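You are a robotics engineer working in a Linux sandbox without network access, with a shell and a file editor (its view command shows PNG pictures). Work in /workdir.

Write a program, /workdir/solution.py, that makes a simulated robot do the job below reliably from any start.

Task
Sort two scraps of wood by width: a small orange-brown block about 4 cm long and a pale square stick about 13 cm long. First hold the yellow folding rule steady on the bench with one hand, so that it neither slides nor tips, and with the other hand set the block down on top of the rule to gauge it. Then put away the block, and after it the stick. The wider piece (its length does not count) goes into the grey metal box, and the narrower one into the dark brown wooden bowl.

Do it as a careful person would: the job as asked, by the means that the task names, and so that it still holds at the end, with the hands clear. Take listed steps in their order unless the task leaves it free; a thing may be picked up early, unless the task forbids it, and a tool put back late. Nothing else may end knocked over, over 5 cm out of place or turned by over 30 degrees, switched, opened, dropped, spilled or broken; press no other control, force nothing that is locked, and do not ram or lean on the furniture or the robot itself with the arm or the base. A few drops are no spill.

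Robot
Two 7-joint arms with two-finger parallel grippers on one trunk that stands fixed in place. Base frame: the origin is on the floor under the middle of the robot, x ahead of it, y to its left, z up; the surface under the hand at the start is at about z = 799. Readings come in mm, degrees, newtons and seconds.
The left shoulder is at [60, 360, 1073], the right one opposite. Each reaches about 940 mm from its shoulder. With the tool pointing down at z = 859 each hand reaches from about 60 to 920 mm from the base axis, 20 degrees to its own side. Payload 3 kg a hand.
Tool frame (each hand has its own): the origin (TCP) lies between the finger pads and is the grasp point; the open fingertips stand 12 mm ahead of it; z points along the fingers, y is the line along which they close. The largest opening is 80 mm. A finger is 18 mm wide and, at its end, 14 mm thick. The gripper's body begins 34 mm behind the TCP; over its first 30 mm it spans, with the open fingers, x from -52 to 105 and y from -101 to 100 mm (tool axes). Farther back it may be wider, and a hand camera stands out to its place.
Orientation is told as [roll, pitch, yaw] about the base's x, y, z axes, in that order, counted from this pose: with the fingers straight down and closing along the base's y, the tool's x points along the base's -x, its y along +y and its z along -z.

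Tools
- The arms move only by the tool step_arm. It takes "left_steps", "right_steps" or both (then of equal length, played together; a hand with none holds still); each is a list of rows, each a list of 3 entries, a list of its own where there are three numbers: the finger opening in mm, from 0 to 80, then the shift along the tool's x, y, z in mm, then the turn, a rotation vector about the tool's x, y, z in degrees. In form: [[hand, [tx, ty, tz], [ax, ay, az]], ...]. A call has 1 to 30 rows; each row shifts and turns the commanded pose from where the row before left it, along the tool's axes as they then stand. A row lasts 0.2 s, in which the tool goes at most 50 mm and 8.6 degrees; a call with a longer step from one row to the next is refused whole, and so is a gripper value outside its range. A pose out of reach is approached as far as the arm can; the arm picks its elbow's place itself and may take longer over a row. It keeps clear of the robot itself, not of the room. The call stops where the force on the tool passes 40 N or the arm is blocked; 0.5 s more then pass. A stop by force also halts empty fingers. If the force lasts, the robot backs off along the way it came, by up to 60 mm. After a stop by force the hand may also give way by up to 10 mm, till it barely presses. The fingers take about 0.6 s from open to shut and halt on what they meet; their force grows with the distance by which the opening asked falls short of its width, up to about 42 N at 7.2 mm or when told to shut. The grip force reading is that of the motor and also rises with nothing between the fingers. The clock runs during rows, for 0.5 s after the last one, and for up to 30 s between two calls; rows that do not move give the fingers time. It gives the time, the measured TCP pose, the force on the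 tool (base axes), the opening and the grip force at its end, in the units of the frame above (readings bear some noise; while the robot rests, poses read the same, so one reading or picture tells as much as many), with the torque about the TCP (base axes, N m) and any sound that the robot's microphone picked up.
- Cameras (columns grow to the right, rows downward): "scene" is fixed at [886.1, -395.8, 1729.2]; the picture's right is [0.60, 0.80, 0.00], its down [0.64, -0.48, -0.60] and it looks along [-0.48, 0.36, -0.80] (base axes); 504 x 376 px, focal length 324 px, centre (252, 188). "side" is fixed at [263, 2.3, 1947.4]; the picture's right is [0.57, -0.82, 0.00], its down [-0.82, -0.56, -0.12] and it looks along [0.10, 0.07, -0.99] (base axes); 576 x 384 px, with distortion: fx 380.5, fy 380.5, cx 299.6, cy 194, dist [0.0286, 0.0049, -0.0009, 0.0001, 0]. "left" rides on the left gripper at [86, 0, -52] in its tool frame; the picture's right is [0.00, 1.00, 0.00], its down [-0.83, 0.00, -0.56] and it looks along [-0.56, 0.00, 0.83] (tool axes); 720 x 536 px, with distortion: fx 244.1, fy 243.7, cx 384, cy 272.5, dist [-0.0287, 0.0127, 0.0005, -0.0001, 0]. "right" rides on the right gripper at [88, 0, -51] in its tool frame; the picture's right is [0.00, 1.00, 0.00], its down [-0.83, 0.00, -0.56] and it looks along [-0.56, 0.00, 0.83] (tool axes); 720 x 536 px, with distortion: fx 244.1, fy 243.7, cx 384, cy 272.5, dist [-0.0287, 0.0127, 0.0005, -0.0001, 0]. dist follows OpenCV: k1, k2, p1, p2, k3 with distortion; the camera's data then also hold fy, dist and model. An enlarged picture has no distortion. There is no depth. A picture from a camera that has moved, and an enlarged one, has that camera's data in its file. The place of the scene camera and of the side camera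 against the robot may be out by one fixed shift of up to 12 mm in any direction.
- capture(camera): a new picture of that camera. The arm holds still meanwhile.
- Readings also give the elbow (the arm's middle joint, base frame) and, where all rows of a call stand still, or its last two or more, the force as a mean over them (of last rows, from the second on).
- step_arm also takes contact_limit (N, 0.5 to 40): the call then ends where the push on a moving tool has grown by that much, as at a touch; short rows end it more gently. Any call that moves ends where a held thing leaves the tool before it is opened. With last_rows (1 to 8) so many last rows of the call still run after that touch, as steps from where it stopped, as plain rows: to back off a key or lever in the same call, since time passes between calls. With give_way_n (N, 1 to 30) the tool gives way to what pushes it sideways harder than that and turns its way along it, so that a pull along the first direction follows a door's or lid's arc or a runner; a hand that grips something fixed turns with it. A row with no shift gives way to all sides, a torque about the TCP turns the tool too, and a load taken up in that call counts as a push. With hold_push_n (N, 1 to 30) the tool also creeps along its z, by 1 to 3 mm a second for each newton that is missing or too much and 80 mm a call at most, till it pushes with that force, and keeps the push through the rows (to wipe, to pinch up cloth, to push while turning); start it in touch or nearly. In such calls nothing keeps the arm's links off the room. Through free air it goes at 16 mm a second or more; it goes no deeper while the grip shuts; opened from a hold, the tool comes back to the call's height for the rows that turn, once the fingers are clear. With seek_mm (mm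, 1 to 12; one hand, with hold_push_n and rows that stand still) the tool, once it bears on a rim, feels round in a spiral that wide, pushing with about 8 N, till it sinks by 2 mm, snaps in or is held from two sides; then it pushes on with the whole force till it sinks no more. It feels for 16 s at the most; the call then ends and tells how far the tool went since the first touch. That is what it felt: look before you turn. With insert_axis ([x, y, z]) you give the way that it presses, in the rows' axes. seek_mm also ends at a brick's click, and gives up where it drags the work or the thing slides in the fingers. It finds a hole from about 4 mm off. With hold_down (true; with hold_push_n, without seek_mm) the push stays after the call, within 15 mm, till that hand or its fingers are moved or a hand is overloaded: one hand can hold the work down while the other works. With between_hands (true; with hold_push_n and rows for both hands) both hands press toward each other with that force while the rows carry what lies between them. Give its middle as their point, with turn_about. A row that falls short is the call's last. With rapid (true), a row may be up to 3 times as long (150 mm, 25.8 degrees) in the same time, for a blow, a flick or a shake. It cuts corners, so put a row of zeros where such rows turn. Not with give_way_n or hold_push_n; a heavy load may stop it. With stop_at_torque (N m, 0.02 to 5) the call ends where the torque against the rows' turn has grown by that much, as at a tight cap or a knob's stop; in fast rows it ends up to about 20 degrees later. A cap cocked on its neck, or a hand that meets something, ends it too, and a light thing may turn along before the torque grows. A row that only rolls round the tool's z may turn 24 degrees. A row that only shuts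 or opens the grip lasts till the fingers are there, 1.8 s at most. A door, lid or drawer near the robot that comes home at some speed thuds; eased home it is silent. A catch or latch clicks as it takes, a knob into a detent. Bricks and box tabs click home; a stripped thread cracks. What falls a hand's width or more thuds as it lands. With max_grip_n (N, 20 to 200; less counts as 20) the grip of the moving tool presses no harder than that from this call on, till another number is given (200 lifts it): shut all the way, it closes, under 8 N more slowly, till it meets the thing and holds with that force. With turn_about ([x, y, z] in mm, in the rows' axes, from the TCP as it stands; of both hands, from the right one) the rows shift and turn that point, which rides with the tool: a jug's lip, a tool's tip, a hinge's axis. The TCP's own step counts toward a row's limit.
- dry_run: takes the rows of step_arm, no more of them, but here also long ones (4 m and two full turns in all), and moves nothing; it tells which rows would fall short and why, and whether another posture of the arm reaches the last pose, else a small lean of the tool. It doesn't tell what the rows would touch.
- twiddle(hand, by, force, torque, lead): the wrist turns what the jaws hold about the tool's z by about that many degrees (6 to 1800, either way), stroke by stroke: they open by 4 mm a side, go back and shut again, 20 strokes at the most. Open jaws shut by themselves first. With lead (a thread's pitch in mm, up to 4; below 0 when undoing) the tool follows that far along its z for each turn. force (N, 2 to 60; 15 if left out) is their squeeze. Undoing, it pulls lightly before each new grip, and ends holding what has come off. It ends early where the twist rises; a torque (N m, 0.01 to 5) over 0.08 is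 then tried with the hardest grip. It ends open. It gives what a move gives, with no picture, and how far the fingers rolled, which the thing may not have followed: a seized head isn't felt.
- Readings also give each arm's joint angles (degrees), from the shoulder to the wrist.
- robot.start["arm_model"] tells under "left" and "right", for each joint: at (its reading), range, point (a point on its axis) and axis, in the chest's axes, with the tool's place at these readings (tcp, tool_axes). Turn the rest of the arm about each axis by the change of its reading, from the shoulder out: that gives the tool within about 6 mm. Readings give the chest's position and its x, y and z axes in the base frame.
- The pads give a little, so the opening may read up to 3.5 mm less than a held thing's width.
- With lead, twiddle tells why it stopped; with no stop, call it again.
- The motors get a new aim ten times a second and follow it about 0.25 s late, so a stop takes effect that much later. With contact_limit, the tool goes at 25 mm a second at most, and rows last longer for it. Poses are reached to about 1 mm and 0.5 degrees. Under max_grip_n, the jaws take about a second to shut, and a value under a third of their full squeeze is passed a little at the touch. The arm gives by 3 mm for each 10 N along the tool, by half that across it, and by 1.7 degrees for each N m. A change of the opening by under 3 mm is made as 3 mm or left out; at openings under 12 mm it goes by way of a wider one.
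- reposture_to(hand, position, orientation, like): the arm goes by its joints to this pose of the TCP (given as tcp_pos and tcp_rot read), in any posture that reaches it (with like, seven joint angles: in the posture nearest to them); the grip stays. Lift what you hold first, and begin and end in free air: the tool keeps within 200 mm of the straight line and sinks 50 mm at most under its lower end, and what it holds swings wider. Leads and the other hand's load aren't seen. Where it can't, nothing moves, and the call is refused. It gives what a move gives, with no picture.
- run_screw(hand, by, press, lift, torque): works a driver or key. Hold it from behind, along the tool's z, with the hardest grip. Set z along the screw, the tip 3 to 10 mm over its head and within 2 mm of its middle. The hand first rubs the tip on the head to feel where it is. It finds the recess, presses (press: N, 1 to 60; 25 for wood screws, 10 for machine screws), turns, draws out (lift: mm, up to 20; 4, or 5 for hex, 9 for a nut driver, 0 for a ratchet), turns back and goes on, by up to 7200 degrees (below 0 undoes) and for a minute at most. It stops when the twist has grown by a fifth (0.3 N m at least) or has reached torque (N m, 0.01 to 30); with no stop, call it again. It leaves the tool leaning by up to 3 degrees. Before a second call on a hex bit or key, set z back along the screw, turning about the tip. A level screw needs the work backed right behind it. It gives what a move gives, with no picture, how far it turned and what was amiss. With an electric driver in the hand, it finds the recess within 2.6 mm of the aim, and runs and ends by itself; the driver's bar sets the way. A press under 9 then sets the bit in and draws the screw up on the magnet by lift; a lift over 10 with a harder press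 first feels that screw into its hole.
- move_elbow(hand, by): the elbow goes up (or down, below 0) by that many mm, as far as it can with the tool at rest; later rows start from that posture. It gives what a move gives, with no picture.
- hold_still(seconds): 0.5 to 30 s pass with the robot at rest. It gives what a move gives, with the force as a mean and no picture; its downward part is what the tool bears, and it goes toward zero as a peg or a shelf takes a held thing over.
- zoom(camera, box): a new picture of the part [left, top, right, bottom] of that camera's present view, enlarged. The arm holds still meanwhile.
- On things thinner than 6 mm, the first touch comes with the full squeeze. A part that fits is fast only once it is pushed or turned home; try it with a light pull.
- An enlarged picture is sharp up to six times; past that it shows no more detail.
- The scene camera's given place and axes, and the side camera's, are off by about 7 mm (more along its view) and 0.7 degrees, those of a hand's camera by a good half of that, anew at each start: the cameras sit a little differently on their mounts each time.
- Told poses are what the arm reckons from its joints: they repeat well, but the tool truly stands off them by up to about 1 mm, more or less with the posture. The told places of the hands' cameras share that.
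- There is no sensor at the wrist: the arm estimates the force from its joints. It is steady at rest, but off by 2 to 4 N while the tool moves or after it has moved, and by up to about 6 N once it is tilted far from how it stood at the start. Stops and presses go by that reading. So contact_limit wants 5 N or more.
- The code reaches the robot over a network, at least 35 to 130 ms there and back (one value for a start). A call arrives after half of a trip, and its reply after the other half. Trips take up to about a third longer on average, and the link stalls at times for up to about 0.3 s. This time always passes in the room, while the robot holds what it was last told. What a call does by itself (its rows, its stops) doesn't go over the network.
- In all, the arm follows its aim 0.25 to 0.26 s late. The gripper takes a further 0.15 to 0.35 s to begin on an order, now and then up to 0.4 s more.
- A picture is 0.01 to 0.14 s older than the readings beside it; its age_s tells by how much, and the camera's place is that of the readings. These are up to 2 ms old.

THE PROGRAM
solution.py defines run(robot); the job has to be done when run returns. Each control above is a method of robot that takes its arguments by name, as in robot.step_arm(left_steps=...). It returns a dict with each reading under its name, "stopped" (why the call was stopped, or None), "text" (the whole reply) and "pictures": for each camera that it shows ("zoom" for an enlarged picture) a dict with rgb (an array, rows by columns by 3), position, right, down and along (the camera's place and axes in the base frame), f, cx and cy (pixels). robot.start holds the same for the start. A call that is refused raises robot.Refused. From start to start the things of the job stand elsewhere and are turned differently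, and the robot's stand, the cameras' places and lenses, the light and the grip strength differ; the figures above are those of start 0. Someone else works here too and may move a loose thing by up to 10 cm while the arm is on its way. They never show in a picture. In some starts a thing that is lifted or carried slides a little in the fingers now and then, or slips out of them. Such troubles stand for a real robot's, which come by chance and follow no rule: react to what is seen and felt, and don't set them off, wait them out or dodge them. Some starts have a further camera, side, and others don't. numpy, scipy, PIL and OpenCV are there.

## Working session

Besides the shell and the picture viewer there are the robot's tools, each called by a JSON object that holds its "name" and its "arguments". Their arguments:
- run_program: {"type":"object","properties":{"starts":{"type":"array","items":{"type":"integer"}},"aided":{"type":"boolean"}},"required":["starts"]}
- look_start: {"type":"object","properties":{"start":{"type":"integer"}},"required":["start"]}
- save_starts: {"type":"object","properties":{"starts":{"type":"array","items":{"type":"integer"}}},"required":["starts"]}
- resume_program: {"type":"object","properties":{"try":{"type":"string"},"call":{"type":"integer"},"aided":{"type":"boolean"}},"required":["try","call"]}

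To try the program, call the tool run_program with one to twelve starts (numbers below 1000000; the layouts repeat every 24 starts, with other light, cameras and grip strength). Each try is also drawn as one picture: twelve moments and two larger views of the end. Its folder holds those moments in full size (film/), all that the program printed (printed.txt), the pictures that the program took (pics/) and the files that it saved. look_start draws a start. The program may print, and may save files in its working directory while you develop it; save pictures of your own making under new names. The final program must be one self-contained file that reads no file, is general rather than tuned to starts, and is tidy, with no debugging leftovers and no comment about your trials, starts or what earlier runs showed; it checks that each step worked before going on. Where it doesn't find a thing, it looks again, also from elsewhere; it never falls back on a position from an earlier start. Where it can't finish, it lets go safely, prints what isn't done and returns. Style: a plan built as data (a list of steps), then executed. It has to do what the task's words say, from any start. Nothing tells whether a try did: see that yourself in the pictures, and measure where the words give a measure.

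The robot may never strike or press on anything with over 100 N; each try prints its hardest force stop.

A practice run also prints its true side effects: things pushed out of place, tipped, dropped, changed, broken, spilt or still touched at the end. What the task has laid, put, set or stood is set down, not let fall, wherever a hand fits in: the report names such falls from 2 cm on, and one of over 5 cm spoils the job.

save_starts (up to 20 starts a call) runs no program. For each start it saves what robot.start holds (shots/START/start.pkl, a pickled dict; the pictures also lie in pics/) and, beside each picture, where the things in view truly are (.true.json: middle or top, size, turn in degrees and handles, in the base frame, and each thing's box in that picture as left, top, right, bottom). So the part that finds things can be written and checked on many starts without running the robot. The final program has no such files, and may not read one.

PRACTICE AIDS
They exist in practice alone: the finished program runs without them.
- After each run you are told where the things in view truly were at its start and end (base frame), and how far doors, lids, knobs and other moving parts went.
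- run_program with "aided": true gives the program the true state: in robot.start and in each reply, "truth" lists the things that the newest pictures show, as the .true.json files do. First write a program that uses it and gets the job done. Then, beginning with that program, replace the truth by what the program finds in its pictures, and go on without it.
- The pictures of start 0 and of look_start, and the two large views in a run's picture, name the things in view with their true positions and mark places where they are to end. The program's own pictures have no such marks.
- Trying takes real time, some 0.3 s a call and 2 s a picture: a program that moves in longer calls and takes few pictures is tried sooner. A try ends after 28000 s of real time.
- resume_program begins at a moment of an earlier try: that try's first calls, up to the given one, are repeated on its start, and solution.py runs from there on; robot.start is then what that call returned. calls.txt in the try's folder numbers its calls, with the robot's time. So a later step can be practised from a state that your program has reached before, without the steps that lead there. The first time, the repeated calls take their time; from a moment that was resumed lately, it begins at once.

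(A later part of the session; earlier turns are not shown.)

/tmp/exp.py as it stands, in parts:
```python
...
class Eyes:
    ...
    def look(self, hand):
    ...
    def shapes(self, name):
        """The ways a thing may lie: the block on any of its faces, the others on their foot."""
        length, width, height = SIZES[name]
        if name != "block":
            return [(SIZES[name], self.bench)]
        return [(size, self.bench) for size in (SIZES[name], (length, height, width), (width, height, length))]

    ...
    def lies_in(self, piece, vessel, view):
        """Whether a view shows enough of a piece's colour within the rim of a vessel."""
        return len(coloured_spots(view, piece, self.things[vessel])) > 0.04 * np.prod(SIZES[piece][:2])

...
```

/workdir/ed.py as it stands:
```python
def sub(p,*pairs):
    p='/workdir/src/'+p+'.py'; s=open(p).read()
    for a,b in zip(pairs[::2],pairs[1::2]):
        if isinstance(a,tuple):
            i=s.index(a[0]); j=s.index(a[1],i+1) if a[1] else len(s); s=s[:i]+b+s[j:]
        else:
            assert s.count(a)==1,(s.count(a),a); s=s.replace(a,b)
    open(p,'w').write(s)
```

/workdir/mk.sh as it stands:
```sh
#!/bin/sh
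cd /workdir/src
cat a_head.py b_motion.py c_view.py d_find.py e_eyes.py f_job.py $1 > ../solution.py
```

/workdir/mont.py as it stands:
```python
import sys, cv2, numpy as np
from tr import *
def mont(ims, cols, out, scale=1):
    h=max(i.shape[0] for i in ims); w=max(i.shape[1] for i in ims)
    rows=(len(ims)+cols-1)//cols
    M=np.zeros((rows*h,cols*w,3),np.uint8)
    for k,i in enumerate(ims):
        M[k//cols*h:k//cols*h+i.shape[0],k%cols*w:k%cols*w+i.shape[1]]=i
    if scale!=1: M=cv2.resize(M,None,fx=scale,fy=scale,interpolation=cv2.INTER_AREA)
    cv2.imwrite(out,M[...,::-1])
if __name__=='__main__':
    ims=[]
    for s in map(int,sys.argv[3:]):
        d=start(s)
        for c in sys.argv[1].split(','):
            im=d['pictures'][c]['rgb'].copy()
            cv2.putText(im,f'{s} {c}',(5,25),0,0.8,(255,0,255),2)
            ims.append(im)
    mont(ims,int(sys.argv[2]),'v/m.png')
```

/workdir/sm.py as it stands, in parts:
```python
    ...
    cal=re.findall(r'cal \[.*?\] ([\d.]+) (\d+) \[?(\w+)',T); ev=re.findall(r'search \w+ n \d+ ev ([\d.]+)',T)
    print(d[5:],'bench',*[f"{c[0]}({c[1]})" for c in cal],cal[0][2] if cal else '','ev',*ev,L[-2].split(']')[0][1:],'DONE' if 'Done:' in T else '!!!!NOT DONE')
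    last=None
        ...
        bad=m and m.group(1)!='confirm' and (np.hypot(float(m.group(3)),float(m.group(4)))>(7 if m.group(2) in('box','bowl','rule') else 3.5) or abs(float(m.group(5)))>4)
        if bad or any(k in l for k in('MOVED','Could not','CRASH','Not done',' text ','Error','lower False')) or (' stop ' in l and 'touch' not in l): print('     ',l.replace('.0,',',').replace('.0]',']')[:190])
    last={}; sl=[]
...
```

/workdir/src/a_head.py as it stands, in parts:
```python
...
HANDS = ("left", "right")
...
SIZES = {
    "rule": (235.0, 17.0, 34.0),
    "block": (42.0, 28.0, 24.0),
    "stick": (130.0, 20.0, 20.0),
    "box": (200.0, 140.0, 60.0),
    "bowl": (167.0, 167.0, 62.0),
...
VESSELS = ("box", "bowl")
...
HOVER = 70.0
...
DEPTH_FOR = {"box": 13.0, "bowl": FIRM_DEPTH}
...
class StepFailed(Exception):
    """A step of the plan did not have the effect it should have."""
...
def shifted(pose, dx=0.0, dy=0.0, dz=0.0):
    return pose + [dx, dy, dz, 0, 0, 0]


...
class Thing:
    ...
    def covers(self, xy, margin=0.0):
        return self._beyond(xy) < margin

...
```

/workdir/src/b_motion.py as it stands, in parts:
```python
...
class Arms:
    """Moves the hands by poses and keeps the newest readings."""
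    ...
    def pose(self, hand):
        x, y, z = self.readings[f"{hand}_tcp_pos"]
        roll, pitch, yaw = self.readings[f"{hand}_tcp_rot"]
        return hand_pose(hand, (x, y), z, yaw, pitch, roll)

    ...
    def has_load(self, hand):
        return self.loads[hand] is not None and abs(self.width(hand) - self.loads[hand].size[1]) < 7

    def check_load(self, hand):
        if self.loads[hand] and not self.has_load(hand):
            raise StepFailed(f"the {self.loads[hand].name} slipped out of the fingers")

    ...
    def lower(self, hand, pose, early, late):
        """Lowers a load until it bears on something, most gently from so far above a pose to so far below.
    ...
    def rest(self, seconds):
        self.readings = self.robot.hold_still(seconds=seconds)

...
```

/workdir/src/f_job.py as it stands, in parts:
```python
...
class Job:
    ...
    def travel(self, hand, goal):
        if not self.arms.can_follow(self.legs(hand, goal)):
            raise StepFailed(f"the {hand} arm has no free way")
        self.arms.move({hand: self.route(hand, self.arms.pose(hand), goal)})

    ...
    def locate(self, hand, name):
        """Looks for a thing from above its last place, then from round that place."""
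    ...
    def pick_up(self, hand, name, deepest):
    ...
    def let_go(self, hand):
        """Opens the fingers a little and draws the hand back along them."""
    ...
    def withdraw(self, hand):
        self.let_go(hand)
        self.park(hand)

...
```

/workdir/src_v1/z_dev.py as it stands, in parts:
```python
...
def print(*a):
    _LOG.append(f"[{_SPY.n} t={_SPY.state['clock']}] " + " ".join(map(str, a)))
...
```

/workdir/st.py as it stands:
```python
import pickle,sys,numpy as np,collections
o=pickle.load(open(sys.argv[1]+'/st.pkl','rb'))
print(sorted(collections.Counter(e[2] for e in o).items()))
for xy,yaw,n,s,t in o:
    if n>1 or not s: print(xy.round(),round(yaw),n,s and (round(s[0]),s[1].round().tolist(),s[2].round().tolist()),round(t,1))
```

```bash
cd /workdir && python st.py runs/014_start7
```

```text
[(1, 121), (2, 8), (3, 1), (4, 1), (6, 2), (10, 2), (28, 1), (36, 1), (39, 1), (52, 1), (60, 1)]
[ 455. -282.] 6 2 (20, [383.0, -289.0, 824.0, 0.0, -15.0, 6.0], [534.0, -274.0, 851.0, 0.0, 0.0, -174.0]) 2.9
[ 460. -238.] 11 2 (15, [388.0, -251.0, 824.0, 0.0, -15.0, 11.0], [538.0, -223.0, 851.0, 0.0, 0.0, -169.0]) 2.3
[374.  83.] 155 2 (12, [461.0, 42.0, 824.0, 0.0, 30.0, -25.0], [302.0, 117.0, 851.0, 0.0, 0.0, -25.0]) 2.0
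[304. 297.] 76 6 (24, [280.0, 204.0, 832.0, 0.0, -30.0, 76.0], [324.0, 374.0, 851.0, 0.0, 0.0, -104.0]) 4.6
[ 370. -203.] 112 2 (11, [405.0, -292.0, 832.0, 0.0, -15.0, 112.0], [340.0, -129.0, 851.0, 0.0, 0.0, -68.0]) 2.1
[326. 207.] 102 10 (26, [346.0, 114.0, 832.0, 0.0, -30.0, 102.0], [320.0, 239.0, 851.0, 0.0, 0.0, -78.0]) 5.4
[315. 248.] 118 28 (43, [360.0, 164.0, 832.0, 0.0, -30.0, 118.0], [312.0, 255.0, 851.0, 0.0, 0.0, -62.0]) 14.7
[364. 343.] 4 39 (43, [268.0, 336.0, 824.0, 0.0, 15.0, 184.0], [443.0, 349.0, 851.0, 0.0, 0.0, -176.0]) 42.5
[307. 308.] 96 52 None 31.8
[483. 298.] 153 2 (16, [568.0, 255.0, 824.0, 0.0, 0.0, 153.0], [412.0, 335.0, 851.0, 0.0, 0.0, -27.0]) 2.3
[ 597. -240.] 25 36 (37, [510.0, -280.0, 832.0, 0.0, -30.0, 25.0], [604.0, -237.0, 851.0, 0.0, 0.0, -155.0]) 17.7
[ 372. -216.] 20 10 (35, [304.0, -241.0, 832.0, 0.0, 0.0, 20.0], [447.0, -189.0, 851.0, 0.0, 0.0, -160.0]) 8.7
[ 538. -227.] 22 2 (9, [450.0, -263.0, 832.0, 0.0, -15.0, 22.0], [612.0, -198.0, 851.0, 0.0, 0.0, -158.0]) 2.2
[406. 335.] 159 4 (25, [495.0, 300.0, 824.0, 0.0, 0.0, 159.0], [331.0, 363.0, 851.0, 0.0, 0.0, -21.0]) 3.7
[ 525. -195.] 127 2 (12, [582.0, -272.0, 824.0, 0.0, 30.0, -53.0], [477.0, -132.0, 851.0, 0.0, 0.0, -53.0]) 2.0
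[ 528. -282.] 117 3 (12, [571.0, -367.0, 824.0, 0.0, 30.0, -63.0], [492.0, -211.0, 851.0, 0.0, 0.0, -63.0]) 2.6
[585. 261.] 154 6 (30, [499.0, 302.0, 832.0, 0.0, -30.0, -26.0], [657.0, 226.0, 851.0, 0.0, 0.0, -26.0]) 5.1
[359. 240.] 132 2 (21, [423.0, 169.0, 824.0, 0.0, -15.0, 132.0], [320.0, 282.0, 851.0, 0.0, 0.0, -48.0]) 2.0
[581. 280.] 145 60 None 37.8
```

```bash
cd /workdir && sed -i "s/' text ',//" sm.py && python - <<'E'
import re
s=open('/workdir/sm.py').read()
s=s.replace("'DONE' if 'Done:' in T else '!!!!NOT DONE')","'DONE' if 'Done:' in T else '!!!!NOT DONE','dryfail',T.count('would fall short'))")
s=s.replace("if bad or any(","if bad or (' text ' in l and 'would fall short' not in l) or any(")
open('/workdir/sm.py','w').write(s)
E
python sm.py 'runs/009*' 'runs/008*' 'runs/010*' | grep -v "Could not let go\|out of reach" | cut -c1-220
```

```text
008_start15 bench 796.2(255) 794.8(634) 795 ev 1.05 1.36 0.70 1.46 1.16 126 t=186.9 DONE dryfail 0
      [18 t=30.5]   follow block True err [ 3.5 -0.5] yaw -0.6 top 0.5 q 1.41 seen 1.00
      [103 t=155.1]   grasps 14 (23.2, [635.9, -348.3, 812.5, 0.0, 0.0, -96.3], 15.0)
      [114 t=169.2]    MOVED stick [631, -395, 805] 83.0 -> [632, -396, 825] 83.0 tilt 1 [420, 429.7, 1085.2] [636.4, -348.7, 832.9]
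      [116 t=173.4]    MOVED stick [632, -396, 825] 83.0 -> [497, -443, 886] 151.0 tilt 1 [419.9, 429.8, 1085.2] [454, -419.3, 894]
      [119 t=174.9]    MOVED stick [497, -443, 886] 151.0 -> [490, -444, 886] 160.0 tilt 0 [419.9, 429.8, 1085.2] [444.6, -427.6, 893.4]
      [120 t=177.5]    MOVED stick [490, -444, 886] 160.0 -> [490, -444, 846] 160.0 tilt 0 [419.9, 429.8, 1085.2] [444.3, -427.6, 854.3]
      [121 t=180.9]    MOVED stick [490, -444, 846] 160.0 -> [491, -444, 838] 160.0 tilt 0 [419.9, 429.8, 1085.2] [445.2, -428.1, 845.5]
009_start12 bench 809.6(387) 808.8(349) 809 ev 0.93 1.75 1.41 0.88 0.88 114 t=172.0 DONE dryfail 2
009_start14 bench 800.1(512) 800.9(478) 801 ev 0.61 2.06 0.88 1.21 1.09 130 t=180.3 !!!!NOT DONE dryfail 10
      [36 t=56.8]   stances 64 (21.2, [284.0, 224.0, 833.0, 0.0, -30.0, 13.0], [454.0, 265.0, 851.0, 0.0, 0.0, -167.0])
      [130 t=180.3] Not done: take the block up again; let go of the rule; put the block into the box; bring that hand clear; pick up the stick; put the stick into the bowl; bring the hands clear.
009_start16 bench 804.0(481) 804.1(431) 804 ev 1.15 1.63 1.13 1.16 1.29 108 t=162.9 DONE dryfail 0
      [15 t=25.9]   grasps 19 (14.2, [585.0, 257.5, 827.7, 0.0, 0.0, -40.0], 12.3)
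009_start17 bench 803.9(289) 804.2(613) 804 ev 1.01 1.75 1.12 1.24 1.04 120 t=183.0 DONE dryfail 0
009_start18 bench 799.2(453) 799.5(407) 799 ev 1.16 1.47 1.28 0.82 0.64 113 t=160.7 DONE dryfail 0
      [15 t=26.7]   grasps 37 (13.9, [569.1, 294.8, 816.4, 0.0, 0.0, 52.1], 19.0)
      [30 t=50.2]   stances 92 (14.7, [471.0, 62.0, 823.0, 0.0, 30.0, -7.0], [309.0, 81.0, 850.0, 0.0, 0.0, -7.0])
009_start19 bench 795.9(653) 796.1(544) 796 ev 1.05 1.43 0.89 0.74 0.71 111 t=162.6 DONE dryfail 0
      [29 t=51.0]   stances 100 (21.0, [542.0, -73.0, 820.0, 0.0, 30.0, -7.0], [369.0, -53.0, 847.0, 0.0, 0.0, -7.0])
009_start24 bench 796.4(776) 796.2(506) 796 ev 1.06 1.50 0.97 0.48 1.32 114 t=170.7 DONE dryfail 0
      [12 t=24.9]   follow rule True err [ 7.2 -1.9] yaw -0.4 top 0.3 q 1.28 seen 0.56
009_start25 bench 791.4(528) 791.0(171) 791 ev 1.43 1.69 1.29 1.12 1.19 112 t=162.8 DONE dryfail 0
      [30 t=50.3]   stances 24 (12.8, [480.0, -161.0, 823.0, 0.0, 0.0, 70.0], [539.0, 4.0, 842.0, 0.0, 0.0, -110.0])
      slides stick@101/148.7s [-0. -0.  3.] tilt0
009_start26 bench 797.1(676) 796.7(583) 797 ev 1.34 1.49 1.46 0.50 0.76 117 t=182.7 DONE dryfail 0
009_start27 bench 790.8(668) 790.7(525) 790 ev 1.28 1.21 1.11 0.51 1.31 110 t=169.8 DONE dryfail 0
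010_start14 bench 800.8(490) 800.9(490) 801 ev 0.72 1.96 0.88 1.20 1.11 132 t=188.7 DONE dryfail 4
      [36 t=55.2]   stances 65 (19.4, [283.0, 225.0, 833.0, 0.0, -30.0, 14.0], [453.0, 266.0, 852.0, 0.0, 0.0, -166.0])
```

```bash
cd /workdir && python - <<'E'
from ed import sub
sub('e_eyes',
('    def shapes(self','    def find'),'''    def shapes(self, name):
        """The ways a thing may lie: the block on any face, and a piece also on what it was last over."""
        length, width, height = SIZES[name]
        sizes, feet = [SIZES[name]], [self.bench]
        if name == "block":
            sizes += [(length, height, width), (width, height, length)]
        if name in PIECES and len(self.things) == len(SIZES):
            feet += [self.bench + rest_height(name, support) for support in ("rule", *VESSELS)
                     if self.things[support].covers(self.things[name].xy)]
        return list(itertools.product(sizes, feet))

''')
sub('a_head',
'VESSELS = ("box", "bowl")\n','PIECES, VESSELS = ("block", "stick"), ("box", "bowl")\n',
('def rest_height','@functools'),'''def rest_height(piece, support):
    """How high over the bench a piece lies on the rule or amid a vessel; a long one bridges the bowl."""
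    span, _, height = SIZES[support]
    return {"rule": height, "box": 4.0, "bowl": 4.0 + height * (SIZES[piece][0] / span) ** 3}[support]


''')
sub('f_job',
'sorted(("block", "stick"), key=widths.get)','sorted(PIECES, key=widths.get)',
'''    def choose_stance(self''','''    def fetch(self, hand, name, vessel):
        """Picks up a piece to put it away; it may stay only where it has slipped into its vessel out of grasp."""
        try:
            self.pick_up(hand, name, DEPTH_FOR[vessel])
        except StepFailed:
            if not self.things[vessel].covers(self.things[name].xy, 40.0):
                raise
            self.let_go(hand)
            self.locate(hand, vessel)
            self.check_put_in(hand, name, vessel)

    def choose_stance(self''',
'''        arms, load = self.arms, self.arms.loads[hand]

        def aim():
            goal,''','''        arms, load = self.arms, self.arms.loads[hand]
        if name in self.put_away:
            return

        def aim():
            goal,''',
('        if not self.eyes.lies_in(name, vessel, self.eyes.look(hand)):','# ------'),'''        self.check_put_in(hand, name, vessel)

    def check_put_in(self, hand, name, vessel):
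        if not self.eyes.lies_in(name, vessel, self.eyes.look(hand)):
            raise StepFailed(f"the {name} is not in the {vessel}")
        self.put_away.add(name)

    def set_back(self, hand):
        """Sets a piece down where it was taken from."""
        origin = self.arms.loads[hand].origin
        self.travel(hand, shifted(origin, dz=HOVER))
        self.arms.lower(hand, origin, early=10.0, late=45.0)
        self.withdraw(hand)

    def clear_hands(self, with_load):
        """Brings both hands clear, in whichever order works; with_load is the action for one that holds a piece."""
        arms = self.arms
        arms.rest(1.0)
        waiting = sorted(HANDS, key=lambda hand: arms.loads[hand] is None)
        for hand in 2 * waiting:
            with contextlib.suppress(StepFailed):
                if hand in waiting:
                    (with_load if arms.has_load(hand) else self.withdraw)(hand)
                    waiting.remove(hand)

    def recover(self):
        self.clear_hands(self.park)

    def give_up(self):
        self.clear_hands(self.set_back)


''',
'''        self.stance = None
''','''        self.stance = None
        self.put_away = set()
''',
'Job.pick_up, (placer, "block", DEPTH_FOR[vessel["block"]])','Job.fetch, (placer, "block", vessel["block"])',
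'Job.pick_up, (carrier, "stick", DEPTH_FOR[vessel["stick"]])','Job.fetch, (carrier, "stick", vessel["stick"])',
'''            with contextlib.suppress(StepFailed):
                job.recover()
''','''            job.recover()
''')
E
cat > src/y_drop.py <<'E'

# ---- development: drop the piece on purpose to exercise recovery ----
import os as _os
_rng = np.random.default_rng(int.from_bytes(_os.urandom(4), "little"))
_DROP = {"left": 0, "budget": {"first": 1, "second": 1, "stick": 1}, "n": None}
_play0 = Arms._play
def _play1(self, paths, **o):
    for hand in paths:
        load = self.loads[hand]
        if load and len(paths[hand]) > 4:
            key = "stick" if load.name == "stick" else "second" if any("OK set_on_rule" in l for l in _LOG) else "first"
            if _DROP["budget"][key] and _rng.random() < 0.4:
                _DROP["budget"][key] -= 1
                k = _rng.integers(2, len(paths[hand]))
                s = _play0(self, {h: p[:k] for h, p in paths.items()}, **o)
                w = self.width(hand); z = [[0, 0, 0], [0, 0, 0]]
                print("   DROP Error-free", key, self.pose(hand).round())
                self.readings = self.robot.step_arm(**{hand + "_steps": [[w + 8, *z]] * 3 + [[0, *z]] * 3})
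                self.check_load(hand)
                if s: return s
                return _play0(self, {h: p[k - 1:] for h, p in paths.items()}, **o)
    return _play0(self, paths, **o)
Arms._play = _play1
E
./mk.sh "z_dev.py y_drop.py" && python -c "import solution"
```

```text
(no output)
```

{"name": "run_program", "arguments": {"starts": [28], "aided": true}}

```text
start 28: the program ran to its end; ended at 262 s after 200 calls; force stops 0; side effects: none; picture: runs/015_start28/film.png
truly, at the start (base frame, mm): folding rule middle [421.0, 20.0, 818.0], turned -120.0 degrees; wood offcut middle [613.0, 227.0, 813.0], turned 23.0 degrees; offcut tray middle [444.0, 382.0, 831.0], turned 38.0 degrees; ash pen blank middle [588.0, -191.0, 811.0], turned 38.0 degrees; walnut bowl middle [365.0, -299.0, 832.0], turned -174.0 degrees; skew scraper middle [767.0, 207.0, 819.0], turned 82.0 degrees; tailstock lock lever middle [922.0, -109.0, 1030.0], turned to -0.0 degrees (shut 0.0, open 80.0); banjo lock lever middle [930.0, 361.0, 940.0], turned to -0.0 degrees (shut 0.0, open 70.0); felt buffer middle [778.0, -308.0, 825.0], turned -96.0 degrees; dovetail scraper middle [827.0, 161.0, 819.0], turned 85.0 degrees; pencil middle [829.0, -72.0, 805.0], turned 80.0 degrees; meter power button middle [645.0, -439.0, 824.0], slid to -0.0 (shut 0.0, open 2.0); moisture meter middle [687.0, -443.0, 812.0], turned -6.0 degrees
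truly, at the end (base frame, mm): folding rule middle [420.0, 20.0, 818.0], turned -119.0 degrees; wood offcut middle [444.0, 383.0, 817.0], turned -52.0 degrees; offcut tray middle [444.0, 382.0, 831.0], turned 38.0 degrees; ash pen blank middle [367.0, -298.0, 843.0], turned 32.0 degrees; walnut bowl middle [366.0, -298.0, 832.0], turned -174.0 degrees; meter power button middle [645.0, -439.0, 824.0], slid to -0.0 (shut 0.0, open 2.0); moisture meter middle [687.0, -443.0, 812.0], turned -6.0 degrees; paint brush middle [515.0, -681.0, 808.0], turned -94.0 degrees; oak bowl middle [692.0, -580.0, 830.0], turned -96.0 degrees; wax tin lid middle [585.0, -729.0, 833.0], turned -96.0 degrees; wax tin middle [585.0, -729.0, 818.0], turned -96.0 degrees
truly, parts that move: tailstock lock lever turns from 0 (shut) to 80 (open) degrees: -0 at the start, -0 to -0 on the way, -0 at the end; banjo lock lever turns from 0 (shut) to 70 (open) degrees: -0 at the start, -0 to -0 on the way, -0 at the end; meter power button slides from 0 (shut) to 2 (open) mm: -0 at the start, -0 to -0 on the way, -0 at the end; tailstock slides from 0 (shut) to 380 (open) mm: 0 at the start, 0 to 0 on the way, 0 at the end
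```

```bash
cd /workdir && python sm.py 'runs/015*' | cut -c1-220
```

```text
015_start28 bench 801.1(348) 801.7(780) 801 ev 1.02 1.32 1.50 0.82 0.91 200 t=261.9 DONE dryfail 0
      [30 t=44.4]    DROP Error-free first [612. 225. 828.   0.   0.  24.]
      [38 t=60.8]   stances 62 (16.6, [374.0, -62.0, 825.0, 0.0, -15.0, 60.0], [461.0, 89.0, 852.0, 0.0, 0.0, -120.0])
      [88 t=125.8]    DROP Error-free second [443. 383. 889.  -0.  -0. -52.]
      [89 t=128.4]    MOVED block [444, 382, 878] -52.0 -> [443, 382, 817] -53.0 tilt 0 [443.4, 382.7, 889] [419.1, -430.9, 1090.2]
      [89 t=128.4] Could not put the block into the box: the block slipped out of the fingers.
      [161 t=213.5]    DROP Error-free stick [ 365. -300.  894.    0.   -0.   31.]
      [162 t=216.1] Could not put the stick into the bowl: the stick slipped out of the fingers.
      [173 t=228.2]   follow stick True err [-3.8  1.8] yaw 1.7 top -7.3 q 1.11 seen 1.00
      [177 t=231.7]   follow stick True err [-4.8  0.3] yaw 0.5 top -7.3 q 1.19 seen 1.00
      [194 t=254.1]    MOVED bowl [366, -298, 833] -174.0 -> [368, -297, 835] -174.0 tilt 5 [419.7, 429.9, 1091.3] [365.2, -299, 852.5]
      [196 t=256.8]    MOVED bowl [368, -297, 835] -174.0 -> [366, -298, 832] -174.0 tilt 0 [419.7, 429.9, 1091.2] [365.9, -299.7, 852.6]
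      slides block@31/47.0s [ 1. -1. 11.] tilt0 block@35/55.8s [ 2.  0. -1.] tilt0
```

{"name": "run_program", "arguments": {"starts": [29,30,31,32,33,34], "aided": true}}

```text
start 29: the program ran to its end; ended at 338 s after 258 calls; force stops 0; side effects: none; picture: runs/016_start29/film.png
truly, at the start (base frame, mm): folding rule middle [445.0, -128.0, 827.0], turned 140.0 degrees; wood offcut middle [694.0, 226.0, 822.0], turned -159.0 degrees; offcut tray middle [583.0, 391.0, 840.0], turned 78.0 degrees; ash pen blank middle [631.0, -293.0, 820.0], turned -106.0 degrees; walnut bowl middle [458.0, -456.0, 841.0], turned 36.0 degrees; skew scraper middle [825.0, 206.0, 827.0], turned 84.0 degrees; meter power button middle [733.0, -445.0, 832.0], slid to -0.0 (shut 0.0, open 2.0)
truly, at the end (base frame, mm): folding rule middle [446.0, -127.0, 827.0], turned 139.0 degrees; wood offcut middle [582.0, 391.0, 826.0], turned -12.0 degrees; offcut tray middle [583.0, 391.0, 840.0], turned 78.0 degrees; ash pen blank middle [459.0, -455.0, 851.0], turned -141.0 degrees; walnut bowl middle [458.0, -456.0, 841.0], turned 36.0 degrees; meter power button middle [733.0, -445.0, 832.0], slid to -0.0 (shut 0.0, open 2.0); paint brush middle [614.0, -693.0, 816.0], turned -92.0 degrees; moisture meter middle [775.0, -447.0, 821.0], turned -4.0 degrees
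truly, parts that move: meter power button slides from 0 (shut) to 2 (open) mm: -0 at the start, -0 to -0 on the way, -0 at the end; tailstock lock lever turns from 0 (shut) to 80 (open) degrees: -0 at the start, -0 to -0 on the way, -0 at the end; banjo lock lever turns from 0 (shut) to 70 (open) degrees: -0 at the start, -0 to -0 on the way, -0 at the end

start 30: the program ran to its end; ended at 271 s after 196 calls; force stops 0; side effects: none; picture: runs/016_start30/film.png
truly, at the start (base frame, mm): folding rule middle [431.0, 35.0, 814.0], turned 71.0 degrees; wood offcut middle [603.0, 508.0, 809.0], turned 147.0 degrees; offcut tray middle [416.0, 392.0, 827.0], turned 137.0 degrees; ash pen blank middle [779.0, -187.0, 807.0], turned -86.0 degrees; walnut bowl middle [529.0, -302.0, 829.0], turned -11.0 degrees; tailstock lock lever middle [965.0, 12.0, 1027.0], turned to -0.0 degrees (shut 0.0, open 80.0); skew scraper middle [757.0, 296.0, 815.0], turned 92.0 degrees; felt buffer middle [857.0, -209.0, 821.0], turned -86.0 degrees; oil bottle cap middle [966.0, -257.0, 951.0], turned -86.0 degrees; meter power button middle [750.0, -361.0, 820.0], slid to -0.0 (shut 0.0, open 2.0); pencil middle [866.0, 32.0, 801.0], turned 90.0 degrees; banjo lock lever middle [891.0, 476.0, 937.0], turned to -0.0 degrees (shut 0.0, open 70.0); dovetail scraper middle [824.0, 261.0, 815.0], turned 95.0 degrees; moisture meter middle [792.0, -359.0, 808.0], turned 4.0 degrees; finishing oil bottle middle [966.0, -257.0, 876.0], turned -86.0 degrees; tailstock middle [1063.0, 35.0, 1053.0], slid to 0.0 (shut 0.0, open 380.0)
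truly, at the end (base frame, mm): 
truly, parts that move: tailstock lock lever turns from 0 (shut) to 80 (open) degrees: -0 at the start, -0 to -0 on the way, -0 at the end; meter power button slides from 0 (shut) to 2 (open) mm: -0 at the start, -0 to -0 on the way, -0 at the end; banjo lock lever turns from 0 (shut) to 70 (open) degrees: -0 at the start, -0 to -0 on the way, -0 at the end; tailstock slides from 0 (shut) to 380 (open) mm: 0 at the start, 0 to 0 on the way, 0 at the end; tool rest stem slides from 0 (shut) to 35 (open) mm: -0 at the start, -0 to -0 on the way, -0 at the end; speed dial turns from 0 (shut) to 270 (open) degrees: 60 at the start, 60 to 60 on the way, 60 at the end; tool rest turns from 0 (shut) to -100 (open) degrees: -0 at the start, -0 to -0 on the way, -0 at the end; tool rest lock handle turns from 0 (shut) to 50 (open) degrees: -0 at the start, -0 to -0 on the way, -0 at the end

start 31: the program ran to its end; ended at 498 s after 384 calls; force stops 0; side effects: none; picture: runs/016_start31/film.png
truly, at the start (base frame, mm): folding rule middle [463.0, -53.0, 824.0], turned 161.0 degrees; wood offcut middle [660.0, -34.0, 819.0], turned 1.0 degrees; offcut tray middle [591.0, 246.0, 837.0], turned -128.0 degrees; ash pen blank middle [660.0, -253.0, 817.0], turned -3.0 degrees; walnut bowl middle [547.0, -449.0, 838.0], turned 96.0 degrees; meter power button middle [777.0, -332.0, 830.0], slid to -0.0 (shut 0.0, open 2.0); moisture meter middle [818.0, -331.0, 818.0], turned 2.0 degrees
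truly, at the end (base frame, mm): folding rule middle [463.0, -53.0, 824.0], turned 162.0 degrees; wood offcut middle [572.0, 222.0, 823.0], turned 146.0 degrees; offcut tray middle [601.0, 188.0, 837.0], turned -128.0 degrees; ash pen blank middle [546.0, -450.0, 849.0], turned -1.0 degrees; walnut bowl middle [546.0, -450.0, 838.0], turned 96.0 degrees; paint brush middle [681.0, -590.0, 814.0], turned -86.0 degrees
truly, parts that move: meter power button slides from 0 (shut) to 2 (open) mm: -0 at the start, -0 to -0 on the way, -0 at the end; tailstock lock lever turns from 0 (shut) to 80 (open) degrees: -0 at the start, -0 to -0 on the way, -0 at the end; banjo lock lever turns from 0 (shut) to 70 (open) degrees: -0 at the start, -0 to -0 on the way, -0 at the end

start 32: the program ran to its end; ended at 263 s after 183 calls; force stops 0; side effects: none; picture: runs/016_start32/film.png
truly, at the start (base frame, mm): folding rule middle [353.0, 194.0, 823.0], turned 91.0 degrees; wood offcut middle [648.0, 56.0, 818.0], turned 50.0 degrees; offcut tray middle [376.0, 537.0, 836.0], turned -109.0 degrees; ash pen blank middle [718.0, -204.0, 816.0], turned -112.0 degrees; walnut bowl middle [444.0, -485.0, 837.0], turned -59.0 degrees; skew scraper middle [746.0, 301.0, 823.0], turned 89.0 degrees
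truly, at the end (base frame, mm): folding rule middle [355.0, 195.0, 823.0], turned 90.0 degrees; wood offcut middle [377.0, 537.0, 822.0], turned 160.0 degrees; offcut tray middle [376.0, 537.0, 836.0], turned -109.0 degrees; ash pen blank middle [444.0, -486.0, 847.0], turned -149.0 degrees; walnut bowl middle [444.0, -485.0, 837.0], turned -60.0 degrees; paint brush middle [605.0, -611.0, 812.0], turned -87.0 degrees; meter power button middle [705.0, -355.0, 828.0], slid to -0.0 (shut 0.0, open 2.0); wax tin lid middle [681.0, -650.0, 837.0], turned -89.0 degrees; moisture meter middle [746.0, -355.0, 817.0], turned 1.0 degrees; wax tin middle [681.0, -650.0, 823.0], turned -89.0 degrees; oak bowl middle [769.0, -489.0, 834.0], turned -89.0 degrees; skew scraper middle [746.0, 301.0, 823.0], turned 89.0 degrees
truly, parts that move: meter power button slides from 0 (shut) to 2 (open) mm: -0 at the start, -0 to -0 on the way, -0 at the end; tailstock lock lever turns from 0 (shut) to 80 (open) degrees: -0 at the start, -0 to -0 on the way, -0 at the end; tailstock slides from 0 (shut) to 380 (open) mm: 0 at the start, 0 to 0 on the way, 0 at the end; banjo lock lever turns from 0 (shut) to 70 (open) degrees: -0 at the start, -0 to -0 on the way, -0 at the end; tailstock handwheel turns from 0 (shut) to 9000 (open) degrees: 0 at the start, 0 to 0 on the way, 0 at the end; cherry faceplate screw turns from 0 (shut) to 180 (open) degrees: 0 at the start, 0 to 0 on the way, 0 at the end

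start 33: the program ran to its end; ended at 275 s after 215 calls; force stops 0; side effects: none; picture: runs/016_start33/film.png
truly, at the start (base frame, mm): folding rule middle [430.0, -130.0, 818.0], turned -67.0 degrees; wood offcut middle [686.0, 323.0, 813.0], turned 8.0 degrees; offcut tray middle [430.0, 462.0, 831.0], turned -145.0 degrees; ash pen blank middle [697.0, -245.0, 811.0], turned 158.0 degrees; walnut bowl middle [536.0, -455.0, 832.0], turned -92.0 degrees; skew scraper middle [784.0, 303.0, 819.0], turned 92.0 degrees; dovetail scraper middle [851.0, 267.0, 818.0], turned 95.0 degrees; tailstock lock lever middle [991.0, 18.0, 1030.0], turned to -0.0 degrees (shut 0.0, open 80.0); meter power button middle [776.0, -355.0, 824.0], slid to -0.0 (shut 0.0, open 2.0)
truly, at the end (base frame, mm): folding rule middle [431.0, -130.0, 818.0], turned -67.0 degrees; wood offcut middle [430.0, 461.0, 817.0], turned 34.0 degrees; offcut tray middle [430.0, 462.0, 831.0], turned -145.0 degrees; ash pen blank middle [535.0, -455.0, 843.0], turned 163.0 degrees; walnut bowl middle [536.0, -455.0, 832.0], turned -92.0 degrees; paint brush middle [689.0, -616.0, 808.0], turned -84.0 degrees
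truly, parts that move: tailstock lock lever turns from 0 (shut) to 80 (open) degrees: -0 at the start, -0 to -0 on the way, -0 at the end; meter power button slides from 0 (shut) to 2 (open) mm: -0 at the start, -0 to -0 on the way, -0 at the end; banjo lock lever turns from 0 (shut) to 70 (open) degrees: -0 at the start, -0 to -0 on the way, -0 at the end; tool rest banjo slides from 0 (shut) to 85 (open) mm: 0 at the start, 0 to 0 on the way, 0 at the end

start 34: the program ran to its end; ended at 208 s after 154 calls; force stops 0; side effects: none; picture: runs/016_start34/film.png
truly, at the start (base frame, mm): folding rule middle [434.0, 121.0, 824.0], turned 46.0 degrees; wood offcut middle [572.0, 123.0, 819.0], turned 33.0 degrees; offcut tray middle [394.0, 420.0, 837.0], turned 155.0 degrees; ash pen blank middle [689.0, -148.0, 817.0], turned 79.0 degrees; walnut bowl middle [422.0, -243.0, 838.0], turned 79.0 degrees; skew scraper middle [719.0, 305.0, 825.0], turned 89.0 degrees; banjo lock lever middle [860.0, 479.0, 946.0], turned to -0.0 degrees (shut 0.0, open 70.0); oil bottle cap middle [903.0, -256.0, 961.0], turned -89.0 degrees; tailstock lock lever middle [914.0, 12.0, 1037.0], turned to -0.0 degrees (shut 0.0, open 80.0); dovetail scraper middle [785.0, 267.0, 825.0], turned 92.0 degrees; felt buffer middle [797.0, -204.0, 831.0], turned -89.0 degrees; meter power button middle [684.0, -351.0, 830.0], slid to -0.0 (shut 0.0, open 2.0); tool rest lock handle middle [936.0, 491.0, 1069.0], turned to -0.0 degrees (shut 0.0, open 50.0); moisture meter middle [725.0, -350.0, 818.0], turned 1.0 degrees; finishing oil bottle middle [903.0, -256.0, 886.0], turned -89.0 degrees; pencil middle [817.0, 37.0, 811.0], turned 87.0 degrees
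truly, at the end (base frame, mm): folding rule middle [434.0, 122.0, 824.0], turned 46.0 degrees; wood offcut middle [395.0, 421.0, 823.0], turned 154.0 degrees; offcut tray middle [394.0, 420.0, 837.0], turned 155.0 degrees; ash pen blank middle [422.0, -244.0, 849.0], turned 75.0 degrees; walnut bowl middle [422.0, -243.0, 838.0], turned 80.0 degrees; paint brush middle [586.0, -609.0, 814.0], turned -87.0 degrees; meter power button middle [684.0, -351.0, 830.0], slid to -0.0 (shut 0.0, open 2.0); wax tin lid middle [662.0, -647.0, 839.0], turned -89.0 degrees; moisture meter middle [725.0, -350.0, 818.0], turned 1.0 degrees; oak bowl middle [749.0, -485.0, 836.0], turned -89.0 degrees; skew scraper middle [719.0, 305.0, 825.0], turned 89.0 degrees; wax tin middle [662.0, -647.0, 824.0], turned -89.0 degrees
truly, parts that move: banjo lock lever turns from 0 (shut) to 70 (open) degrees: -0 at the start, -0 to -0 on the way, -0 at the end; tailstock lock lever turns from 0 (shut) to 80 (open) degrees: -0 at the start, -0 to -0 on the way, -0 at the end; meter power button slides from 0 (shut) to 2 (open) mm: -0 at the start, -0 to -0 on the way, -0 at the end; tool rest lock handle turns from 0 (shut) to 50 (open) degrees: -0 at the start, -0 to -0 on the way, -0 at the end; cherry faceplate screw turns from 0 (shut) to 180 (open) degrees: 0 at the start, 0 to 0 on the way, 0 at the end
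```

```bash
cd /workdir && python sm.py 'runs/016*' | grep -v stances | cut -c1-200
```

```text
016_start29 bench 808.5(269) 810.2(283) 810 ev 1.02 1.28 1.27 1.32 1.09 258 t=338.4 DONE dryfail 2
      [56 t=76.5]    DROP Error-free first [437. -22. 907.  -0.  -0. -33.]
      [57 t=78.7]    MOVED block [437, -22, 901] 147.0 -> [437, -23, 822] 147.0 tilt 0 [436.5, -22, 906.8] [516.2, -187.9, 832.9]
      [57 t=78.7] Could not set the block down on the rule: the block slipped out of the fingers.
      [71 t=103.6]   follow stick True err [1.9 3.6] yaw 0.1 top -0.7 q 1.12 seen 1.00
      [146 t=209.6]    DROP Error-free second [520. 148. 912.  -0.   0. -21.]
      [147 t=211.9]    MOVED block [521, 148, 901] -21.0 -> [518, 150, 822] -24.0 tilt 0 [519.5, 147.9, 911.5] [419.6, -430, 1099.4]
      [147 t=211.9] Could not put the block into the box: the block slipped out of the fingers.
      [216 t=289.4]    DROP Error-free stick [ 458. -456.  891.   -0.   -0.   45.]
      [217 t=291.6] Could not put the stick into the bowl: the stick slipped out of the fingers.
016_start30 bench 797.3(512) 796.6(625) 797 ev 1.42 1.13 0.95 1.00 1.34 196 t=271.0 DONE dryfail 0
      [51 t=72.6]    DROP Error-free first [ 472.  145.  895.   -0.   -0. -105.]
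      [52 t=75] Could not set the block down on the rule: the block slipped out of the fingers.
      [65 t=97.4]   follow block True err [84.3 -3.1] yaw 19.6 top -81.0 q 1.45 seen 1.00
      [69 t=102.2]   follow block True err [84.1 -2.8] yaw 19.6 top -81.0 q 1.47 seen 1.00
      [73 t=108.2]   follow block True err [84.5 -2.5] yaw 19.1 top -81.0 q 1.31 seen 1.00
      [77 t=114.3]   follow block True err [84.3 -2.8] yaw 19.7 top -81.0 q 1.48 seen 1.00
      [77 t=114.3]   grasps 17 (14.9, [468.0, 230.2, 820.6, 0.0, 0.0, -85.3], 12.3)
      [152 t=210.8]    DROP Error-free second [416. 390. 831.   0.   0. -43.]
      [189 t=259.5]    DROP Error-free stick [ 529. -302.  847.    0.   -0.   62.]
      slides block@153/213.6s [-1. -1.  6.] tilt180 stick@180/247.2s [-0. -0. 20.] tilt0
016_start31 bench 807.6(460) 807.3(543) 807 ev 1.27 1.43 0.78 1.68 1.14 0.00 0.00 0.00 0.00 0.00 0.00 0.00 0.00 0.00 0.00 0.00 0.00 0.00 0.00 0.00 0.00 0.00 0.00 0.00 0.00 0.00 384 t=498.0 DONE dryfai
      [48 t=69.5]    DROP Error-free first [411.   2. 904.  -0.  -0. -14.]
      [49 t=71.7]    MOVED block [410, 2, 900] -14.0 -> [412, -2, 819] -3.0 tilt 0 [410.6, 2, 904.2] [552.1, -82.5, 830.8]
      [49 t=71.7] Could not set the block down on the rule: the block slipped out of the fingers.
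      [66 t=96.5]   grasps 23 (27.0, [413.3, 1.4, 824.4, 0.0, 0.0, -93.1], 19.0)
      [135 t=192.5]    DROP Error-free second [573. 224. 911.   0.  -0. -32.]
      [136 t=195.1]    MOVED block [573, 224, 895] 148.0 -> [572, 222, 823] 146.0 tilt 0 [573.2, 223.1, 910.8] [420.7, -429.2, 1098.3]
      [136 t=195.1]    MOVED box [591, 246, 837] -128.0 -> [601, 188, 837] -128.0 tilt 0 [573.2, 223.1, 910.8] [420.7, -429.2, 1098.3]
      [136 t=195.1] Could not put the block into the box: the block slipped out of the fingers.
      [340 t=444.7]    DROP Error-free stick [ 660. -254.  859.   -0.    0.   -3.]
      [341 t=447.3] Could not put the stick into the bowl: the stick slipped out of the fingers.
      slides block@135/192.5s [-1.  0.  3.] tilt1
016_start32 bench 805.7(762) 805.9(673) 806 ev 0.45 1.76 1.02 0.37 0.95 183 t=263.2 DONE dryfail 0
      [49 t=76.8]    DROP Error-free first [432. 365. 903.  -0.   0. -73.]
      [50 t=79.8]    MOVED block [432, 365, 898] 107.0 -> [432, 365, 818] 107.0 tilt 0 [431.7, 365.3, 903] [355.1, 101, 829.7]
      [50 t=79.8] Could not set the block down on the rule: the block slipped out of the fingers.
      [67 t=106.4]   grasps 17 (15.0, [432.0, 365.4, 829.5, 0.0, 0.0, -73.1], 12.3)
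      [123 t=180]    DROP Error-free second [354. 274. 866.   0.  -0. -90.]
      [166 t=238.6]    DROP Error-free stick [ 717. -204.  825.   -0.    0.   68.]
      slides block@124/182.0s [0. 0. 3.] tilt0 stick@167/240.8s [0. 0. 3.] tilt0
016_start33 bench 801.2(729) 800.0(624) 801 ev 0.96 1.08 0.89 0.69 1.07 215 t=274.7 DONE dryfail 0
      [31 t=42.6]    DROP Error-free first [500.  51. 898.   0.   0. -51.]
      [32 t=45]    MOVED block [499, 51, 894] -51.0 -> [500, 55, 813] -45.0 tilt 0 [499.8, 51.5, 898.2] [420.6, -430, 1090.5]
      [32 t=45] Could not hold the rule steady: the block slipped out of the fingers.
      [109 t=135.1]    DROP Error-free second [405. -47. 903.   0.   0. -65.]
      [110 t=137.6]    MOVED block [404, -47, 893] -65.0 -> [423, -27, 813] -95.0 tilt 0 [404.6, -47.2, 903.4] [467.8, -216.6, 824.3]
      [110 t=137.6] Could not let go of the rule: the block slipped out of the fingers.
      [127 t=167.2]   grasps 31 (31.3, [428.7, -28.1, 824.9, 0.0, 0.0, -185.7], 11.7)
      [174 t=226.2]    DROP Error-free stick [ 698. -246.  835.    0.    0.  -21.]
      [175 t=228.7] Could not pick up the stick: the stick slipped out of the fingers.
016_start34 bench 807.6(341) 807.5(520) 807 ev 1.21 2.11 1.25 0.71 1.25 154 t=207.5 DONE dryfail 0
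      [25 t=37.6]    DROP Error-free first [572. 123. 835.   0.  -0.  33.]
      [74 t=100.2]    DROP Error-free second [ 489.  178.  885.   -0.   -0. -134.]
      [75 t=102.4] Could not take the block up again: the block slipped out of the fingers.
      slides block@26/40.1s [ 0.  0. 11.] tilt0
```

```bash
cd /workdir && awk -F'[][ ]' '$2>=125 && $2<=215' runs/016_start31/dev.txt | cut -c1-150 | grep -v "follow rule\|follow stick" | head -60; ls runs/016_start31/pics | grep png | tr '\n' ' '; cat mrun.py
```

```text
[125 t=175.8]   took block [ 0.3  0.2  0.3 -0.1 -0.3  0.3] 27.2
[126 t=177.4] OK pick_up left block 13.0 {'block': ([385.0, -27.0, 873.0], 71.0, 1)}
[135 t=192.5]    DROP Error-free second [573. 224. 911.   0.  -0. -32.]
[136 t=195.1]    MOVED block [573.0, 224.0, 895.0] 148.0 -> [572.0, 222.0, 823.0] 146.0 tilt 0 [573.2, 223.1, 910.8] [420.7, -429.2, 1098.3]
[136 t=195.1]    MOVED box [591.0, 246.0, 837.0] -128.0 -> [601.0, 188.0, 837.0] -128.0 tilt 0 [573.2, 223.1, 910.8] [420.7, -429.2, 1098.3]
[136 t=195.1] Could not put the block into the box: the block slipped out of the fingers.
[142 t=202.5] OK recover {}
[146 t=205.3]   confirm rule True err [ 1.9 -0.3] yaw -0.4 top 0.4 q 1.21 seen 1.00
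[146 t=205.3]   follow block False err [0.2 1.6] yaw 1.5 top 76.5 q 0.04 seen 1.00
[146 t=205.3]   follow box True err [1.8 2.6] yaw 0.6 top 0.4 q 1.37 seen 1.00
[146 t=205.3]   find block False err [0.2 1.6] yaw 1.5 top 76.5 q 0.04 seen 1.00
[150 t=209.1]   follow block False err [0.2 1.6] yaw 1.5 top 76.5 q -0.00 seen 0.00
[150 t=209.1]   confirm box True err [2.3 2.9] yaw 0.5 top 0.4 q 1.35 seen 0.86
[150 t=209.1]   follow box True err [2.3 2.9] yaw 0.5 top 0.4 q 1.35 seen 0.86
[150 t=209.1]   search block n 0 ev 0.00
[150 t=209.1]   find block False err [0.2 1.6] yaw 1.5 top 76.5 q -0.00 seen 0.00
[154 t=214.1]   confirm rule True err [ 0.3 -0.3] yaw -0.4 top 0.4 q 1.35 seen 1.00
[154 t=214.1]   follow block False err [0.2 1.6] yaw 1.5 top 76.5 q 0.00 seen 0.00
[154 t=214.1]   follow box True err [-0.4  2.1] yaw 0.3 top 0.4 q 1.43 seen 0.96
[154 t=214.1]   search block n 0 ev 0.00
[154 t=214.1]   find block False err [0.2 1.6] yaw 1.5 top 76.5 q 0.00 seen 0.00
[158 t=220.8]   follow block False err [0.2 1.6] yaw 1.5 top 76.5 q -0.04 seen 0.00
[158 t=220.8]   confirm box True err [-0.8  2.2] yaw 0.5 top 0.4 q 1.35 seen 1.00
[158 t=220.8]   follow box True err [-0.8  2.2] yaw 0.5 top 0.4 q 1.35 seen 1.00
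[158 t=220.8]   search block n 0 ev 0.00
[158 t=220.8]   find block False err [0.2 1.6] yaw 1.5 top 76.5 q -0.04 seen 0.00
[162 t=227.3]   confirm rule True err [ 2.8 -0.8] yaw -0.7 top 0.4 q 1.22 seen 0.58
[162 t=227.3]   follow block True err [ 0.3 -0.9] yaw -1.5 top 0.4 q 1.39 seen 1.00
[162 t=227.3]   confirm box True err [0.5 1.5] yaw 0.4 top 0.4 q 1.37 seen 1.00
[162 t=227.3]   follow box True err [0.5 1.5] yaw 0.4 top 0.4 q 1.37 seen 1.00
[162 t=227.3]   grasps 10 (6.3, [572.3, 222.9, 838.4, 0.0, 0.0, -35.5], 9.0)
[166 t=230.8]   follow block False err [ 0.3 -0.9] yaw -1.5 top 0.4 q 0.62 seen 1.00
[166 t=230.8]   confirm box True err [1.5 0.9] yaw 0.6 top 0.4 q 1.39 seen 0.70
[166 t=230.8]   follow box True err [1.5 0.9] yaw 0.6 top 0.4 q 1.39 seen 0.70
[170 t=234.0]   confirm rule True err [ 1.8 -0.3] yaw -0.3 top 0.4 q 1.20 seen 1.00
[170 t=234.0]   follow block False err [ 0.3 -0.9] yaw -1.5 top 0.4 q 0.65 seen 1.00
[170 t=234.0]   confirm box True err [2.  2.5] yaw 0.6 top 0.4 q 1.40 seen 1.00
[170 t=234.0]   follow box True err [2.  2.5] yaw 0.6 top 0.4 q 1.40 seen 1.00
[170 t=234.0]   find block False err [ 0.3 -0.9] yaw -1.5 top 0.4 q 0.65 seen 1.00
[174 t=238.0]   follow block False err [ 0.3 -0.9] yaw -1.5 top 0.4 q 0.41 seen 1.00
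[174 t=238.0]   confirm box True err [2.  2.6] yaw 0.6 top 0.4 q 1.38 seen 0.86
[174 t=238.0]   follow box True err [2.  2.6] yaw 0.6 top 0.4 q 1.38 seen 0.86
[174 t=238.0]   search block n 0 ev 0.00
[174 t=238.0]   find block False err [ 0.3 -0.9] yaw -1.5 top 0.4 q 0.41 seen 1.00
[178 t=243.3]   confirm rule True err [ 0.7 -0.3] yaw -0.4 top 0.4 q 1.35 seen 1.00
[178 t=243.3]   follow block False err [ 0.3 -0.9] yaw -1.5 top 0.4 q 0.70 seen 1.00
[178 t=243.3]   follow box True err [-0.2  2.2] yaw 0.4 top 0.4 q 1.42 seen 0.94
[178 t=243.3]   search block n 0 ev 0.00
[178 t=243.3]   find block False err [ 0.3 -0.9] yaw -1.5 top 0.4 q 0.70 seen 1.00
[182 t=250.4]   follow block False err [ 0.3 -0.9] yaw -1.5 top 0.4 q 0.89 seen 1.00
[182 t=250.4]   confirm box True err [0.8 1.9] yaw 0.5 top 0.4 q 1.35 seen 1.00
[182 t=250.4]   follow box True err [0.8 1.9] yaw 0.5 top 0.4 q 1.35 seen 1.00
[182 t=250.4]   search block n 0 ev 0.00
[182 t=250.4]   find block False err [ 0.3 -0.9] yaw -1.5 top 0.4 q 0.89 seen 1.00
[186 t=257.3]   confirm rule True err [ 3.1 -0.8] yaw -0.7 top 0.4 q 1.20 seen 0.58
[186 t=257.3]   confirm block True err [ 0.2 -1. ] yaw -1.7 top 0.4 q 1.39 seen 1.00
[186 t=257.3]   follow block True err [ 0.2 -1. ] yaw -1.7 top 0.4 q 1.39 seen 1.00
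[186 t=257.3]   confirm box True err [0.6 0.1] yaw 0.4 top 0.4 q 1.37 seen 1.00
[186 t=257.3]   follow box True err [0.6 0.1] yaw 0.4 top 0.4 q 1.37 seen 1.00
[186 t=257.3]   grasps 11 (7.8, [572.4, 223.0, 838.4, 0.0, 0.0, -35.7], 9.0)
000_left.png 000_right.png 000_scene.png 000_side.png 002_left.png 003_right.png 005_left.png 006_right.png 009_left.png 010_right.png 015_left.png 020_left.png 027_left.png 040_right.png 046_right.png 075_left.png 080_left.png 087_left.png 103_right.png 110_right.png 121_left.png 131_left.png 136_left.png 142_left.png 172_left.png 177_left.png 181_left.png 186_left.png 190_left.png 195_left.png 199_left.png 203_left.png 208_left.png 212_left.png 217_left.png 221_left.png 225_left.png 229_left.png 234_left.png 238_left.png 243_left.png 247_left.png 251_left.png 255_left.png 260_left.png 264_left.png 268_left.png 273_left.png 277_left.png 281_left.png 285_left.png 290_left.png 294_left.png 298_left.png 302_left.png 307_left.png 311_left.png 315_left.png 320_left.png 324_left.png 328_left.png 332_left.png 336_left.png 341_left.png 345_left.png 350_left.png 351_left.png 360_right.png 364_right.png 370_right.png 393_right.png 397_right.png 403_right.png 415_right.png 424_right.png import sys,glob,cv2,os
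from mont import mont
d=sys.argv[1]; cols=int(sys.argv[2]); sc=float(sys.argv[3]); sel=sys.argv[4:]
fs=sorted(f for f in glob.glob(d+'/pics/*.png') if not os.path.basename(f).startswith('000'))
if sel: fs=[f for f in sorted(glob.glob(d+'/pics/*.png')) if str(int(os.path.basename(f).split('_')[0])) in sel]
ims=[]
for f in fs:
    im=cv2.imread(f)[...,::-1].copy(); cv2.putText(im,os.path.basename(f)[:-4],(5,im.shape[0]-10),0,1.2,(255,0,255),3); ims.append(im)
mont(ims,cols,'v/m.png',sc)
```

```bash
cd /workdir && python mrun.py runs/016_start31 3 0.65 172 190 195 199 203 212
```

```text
(no output)
```

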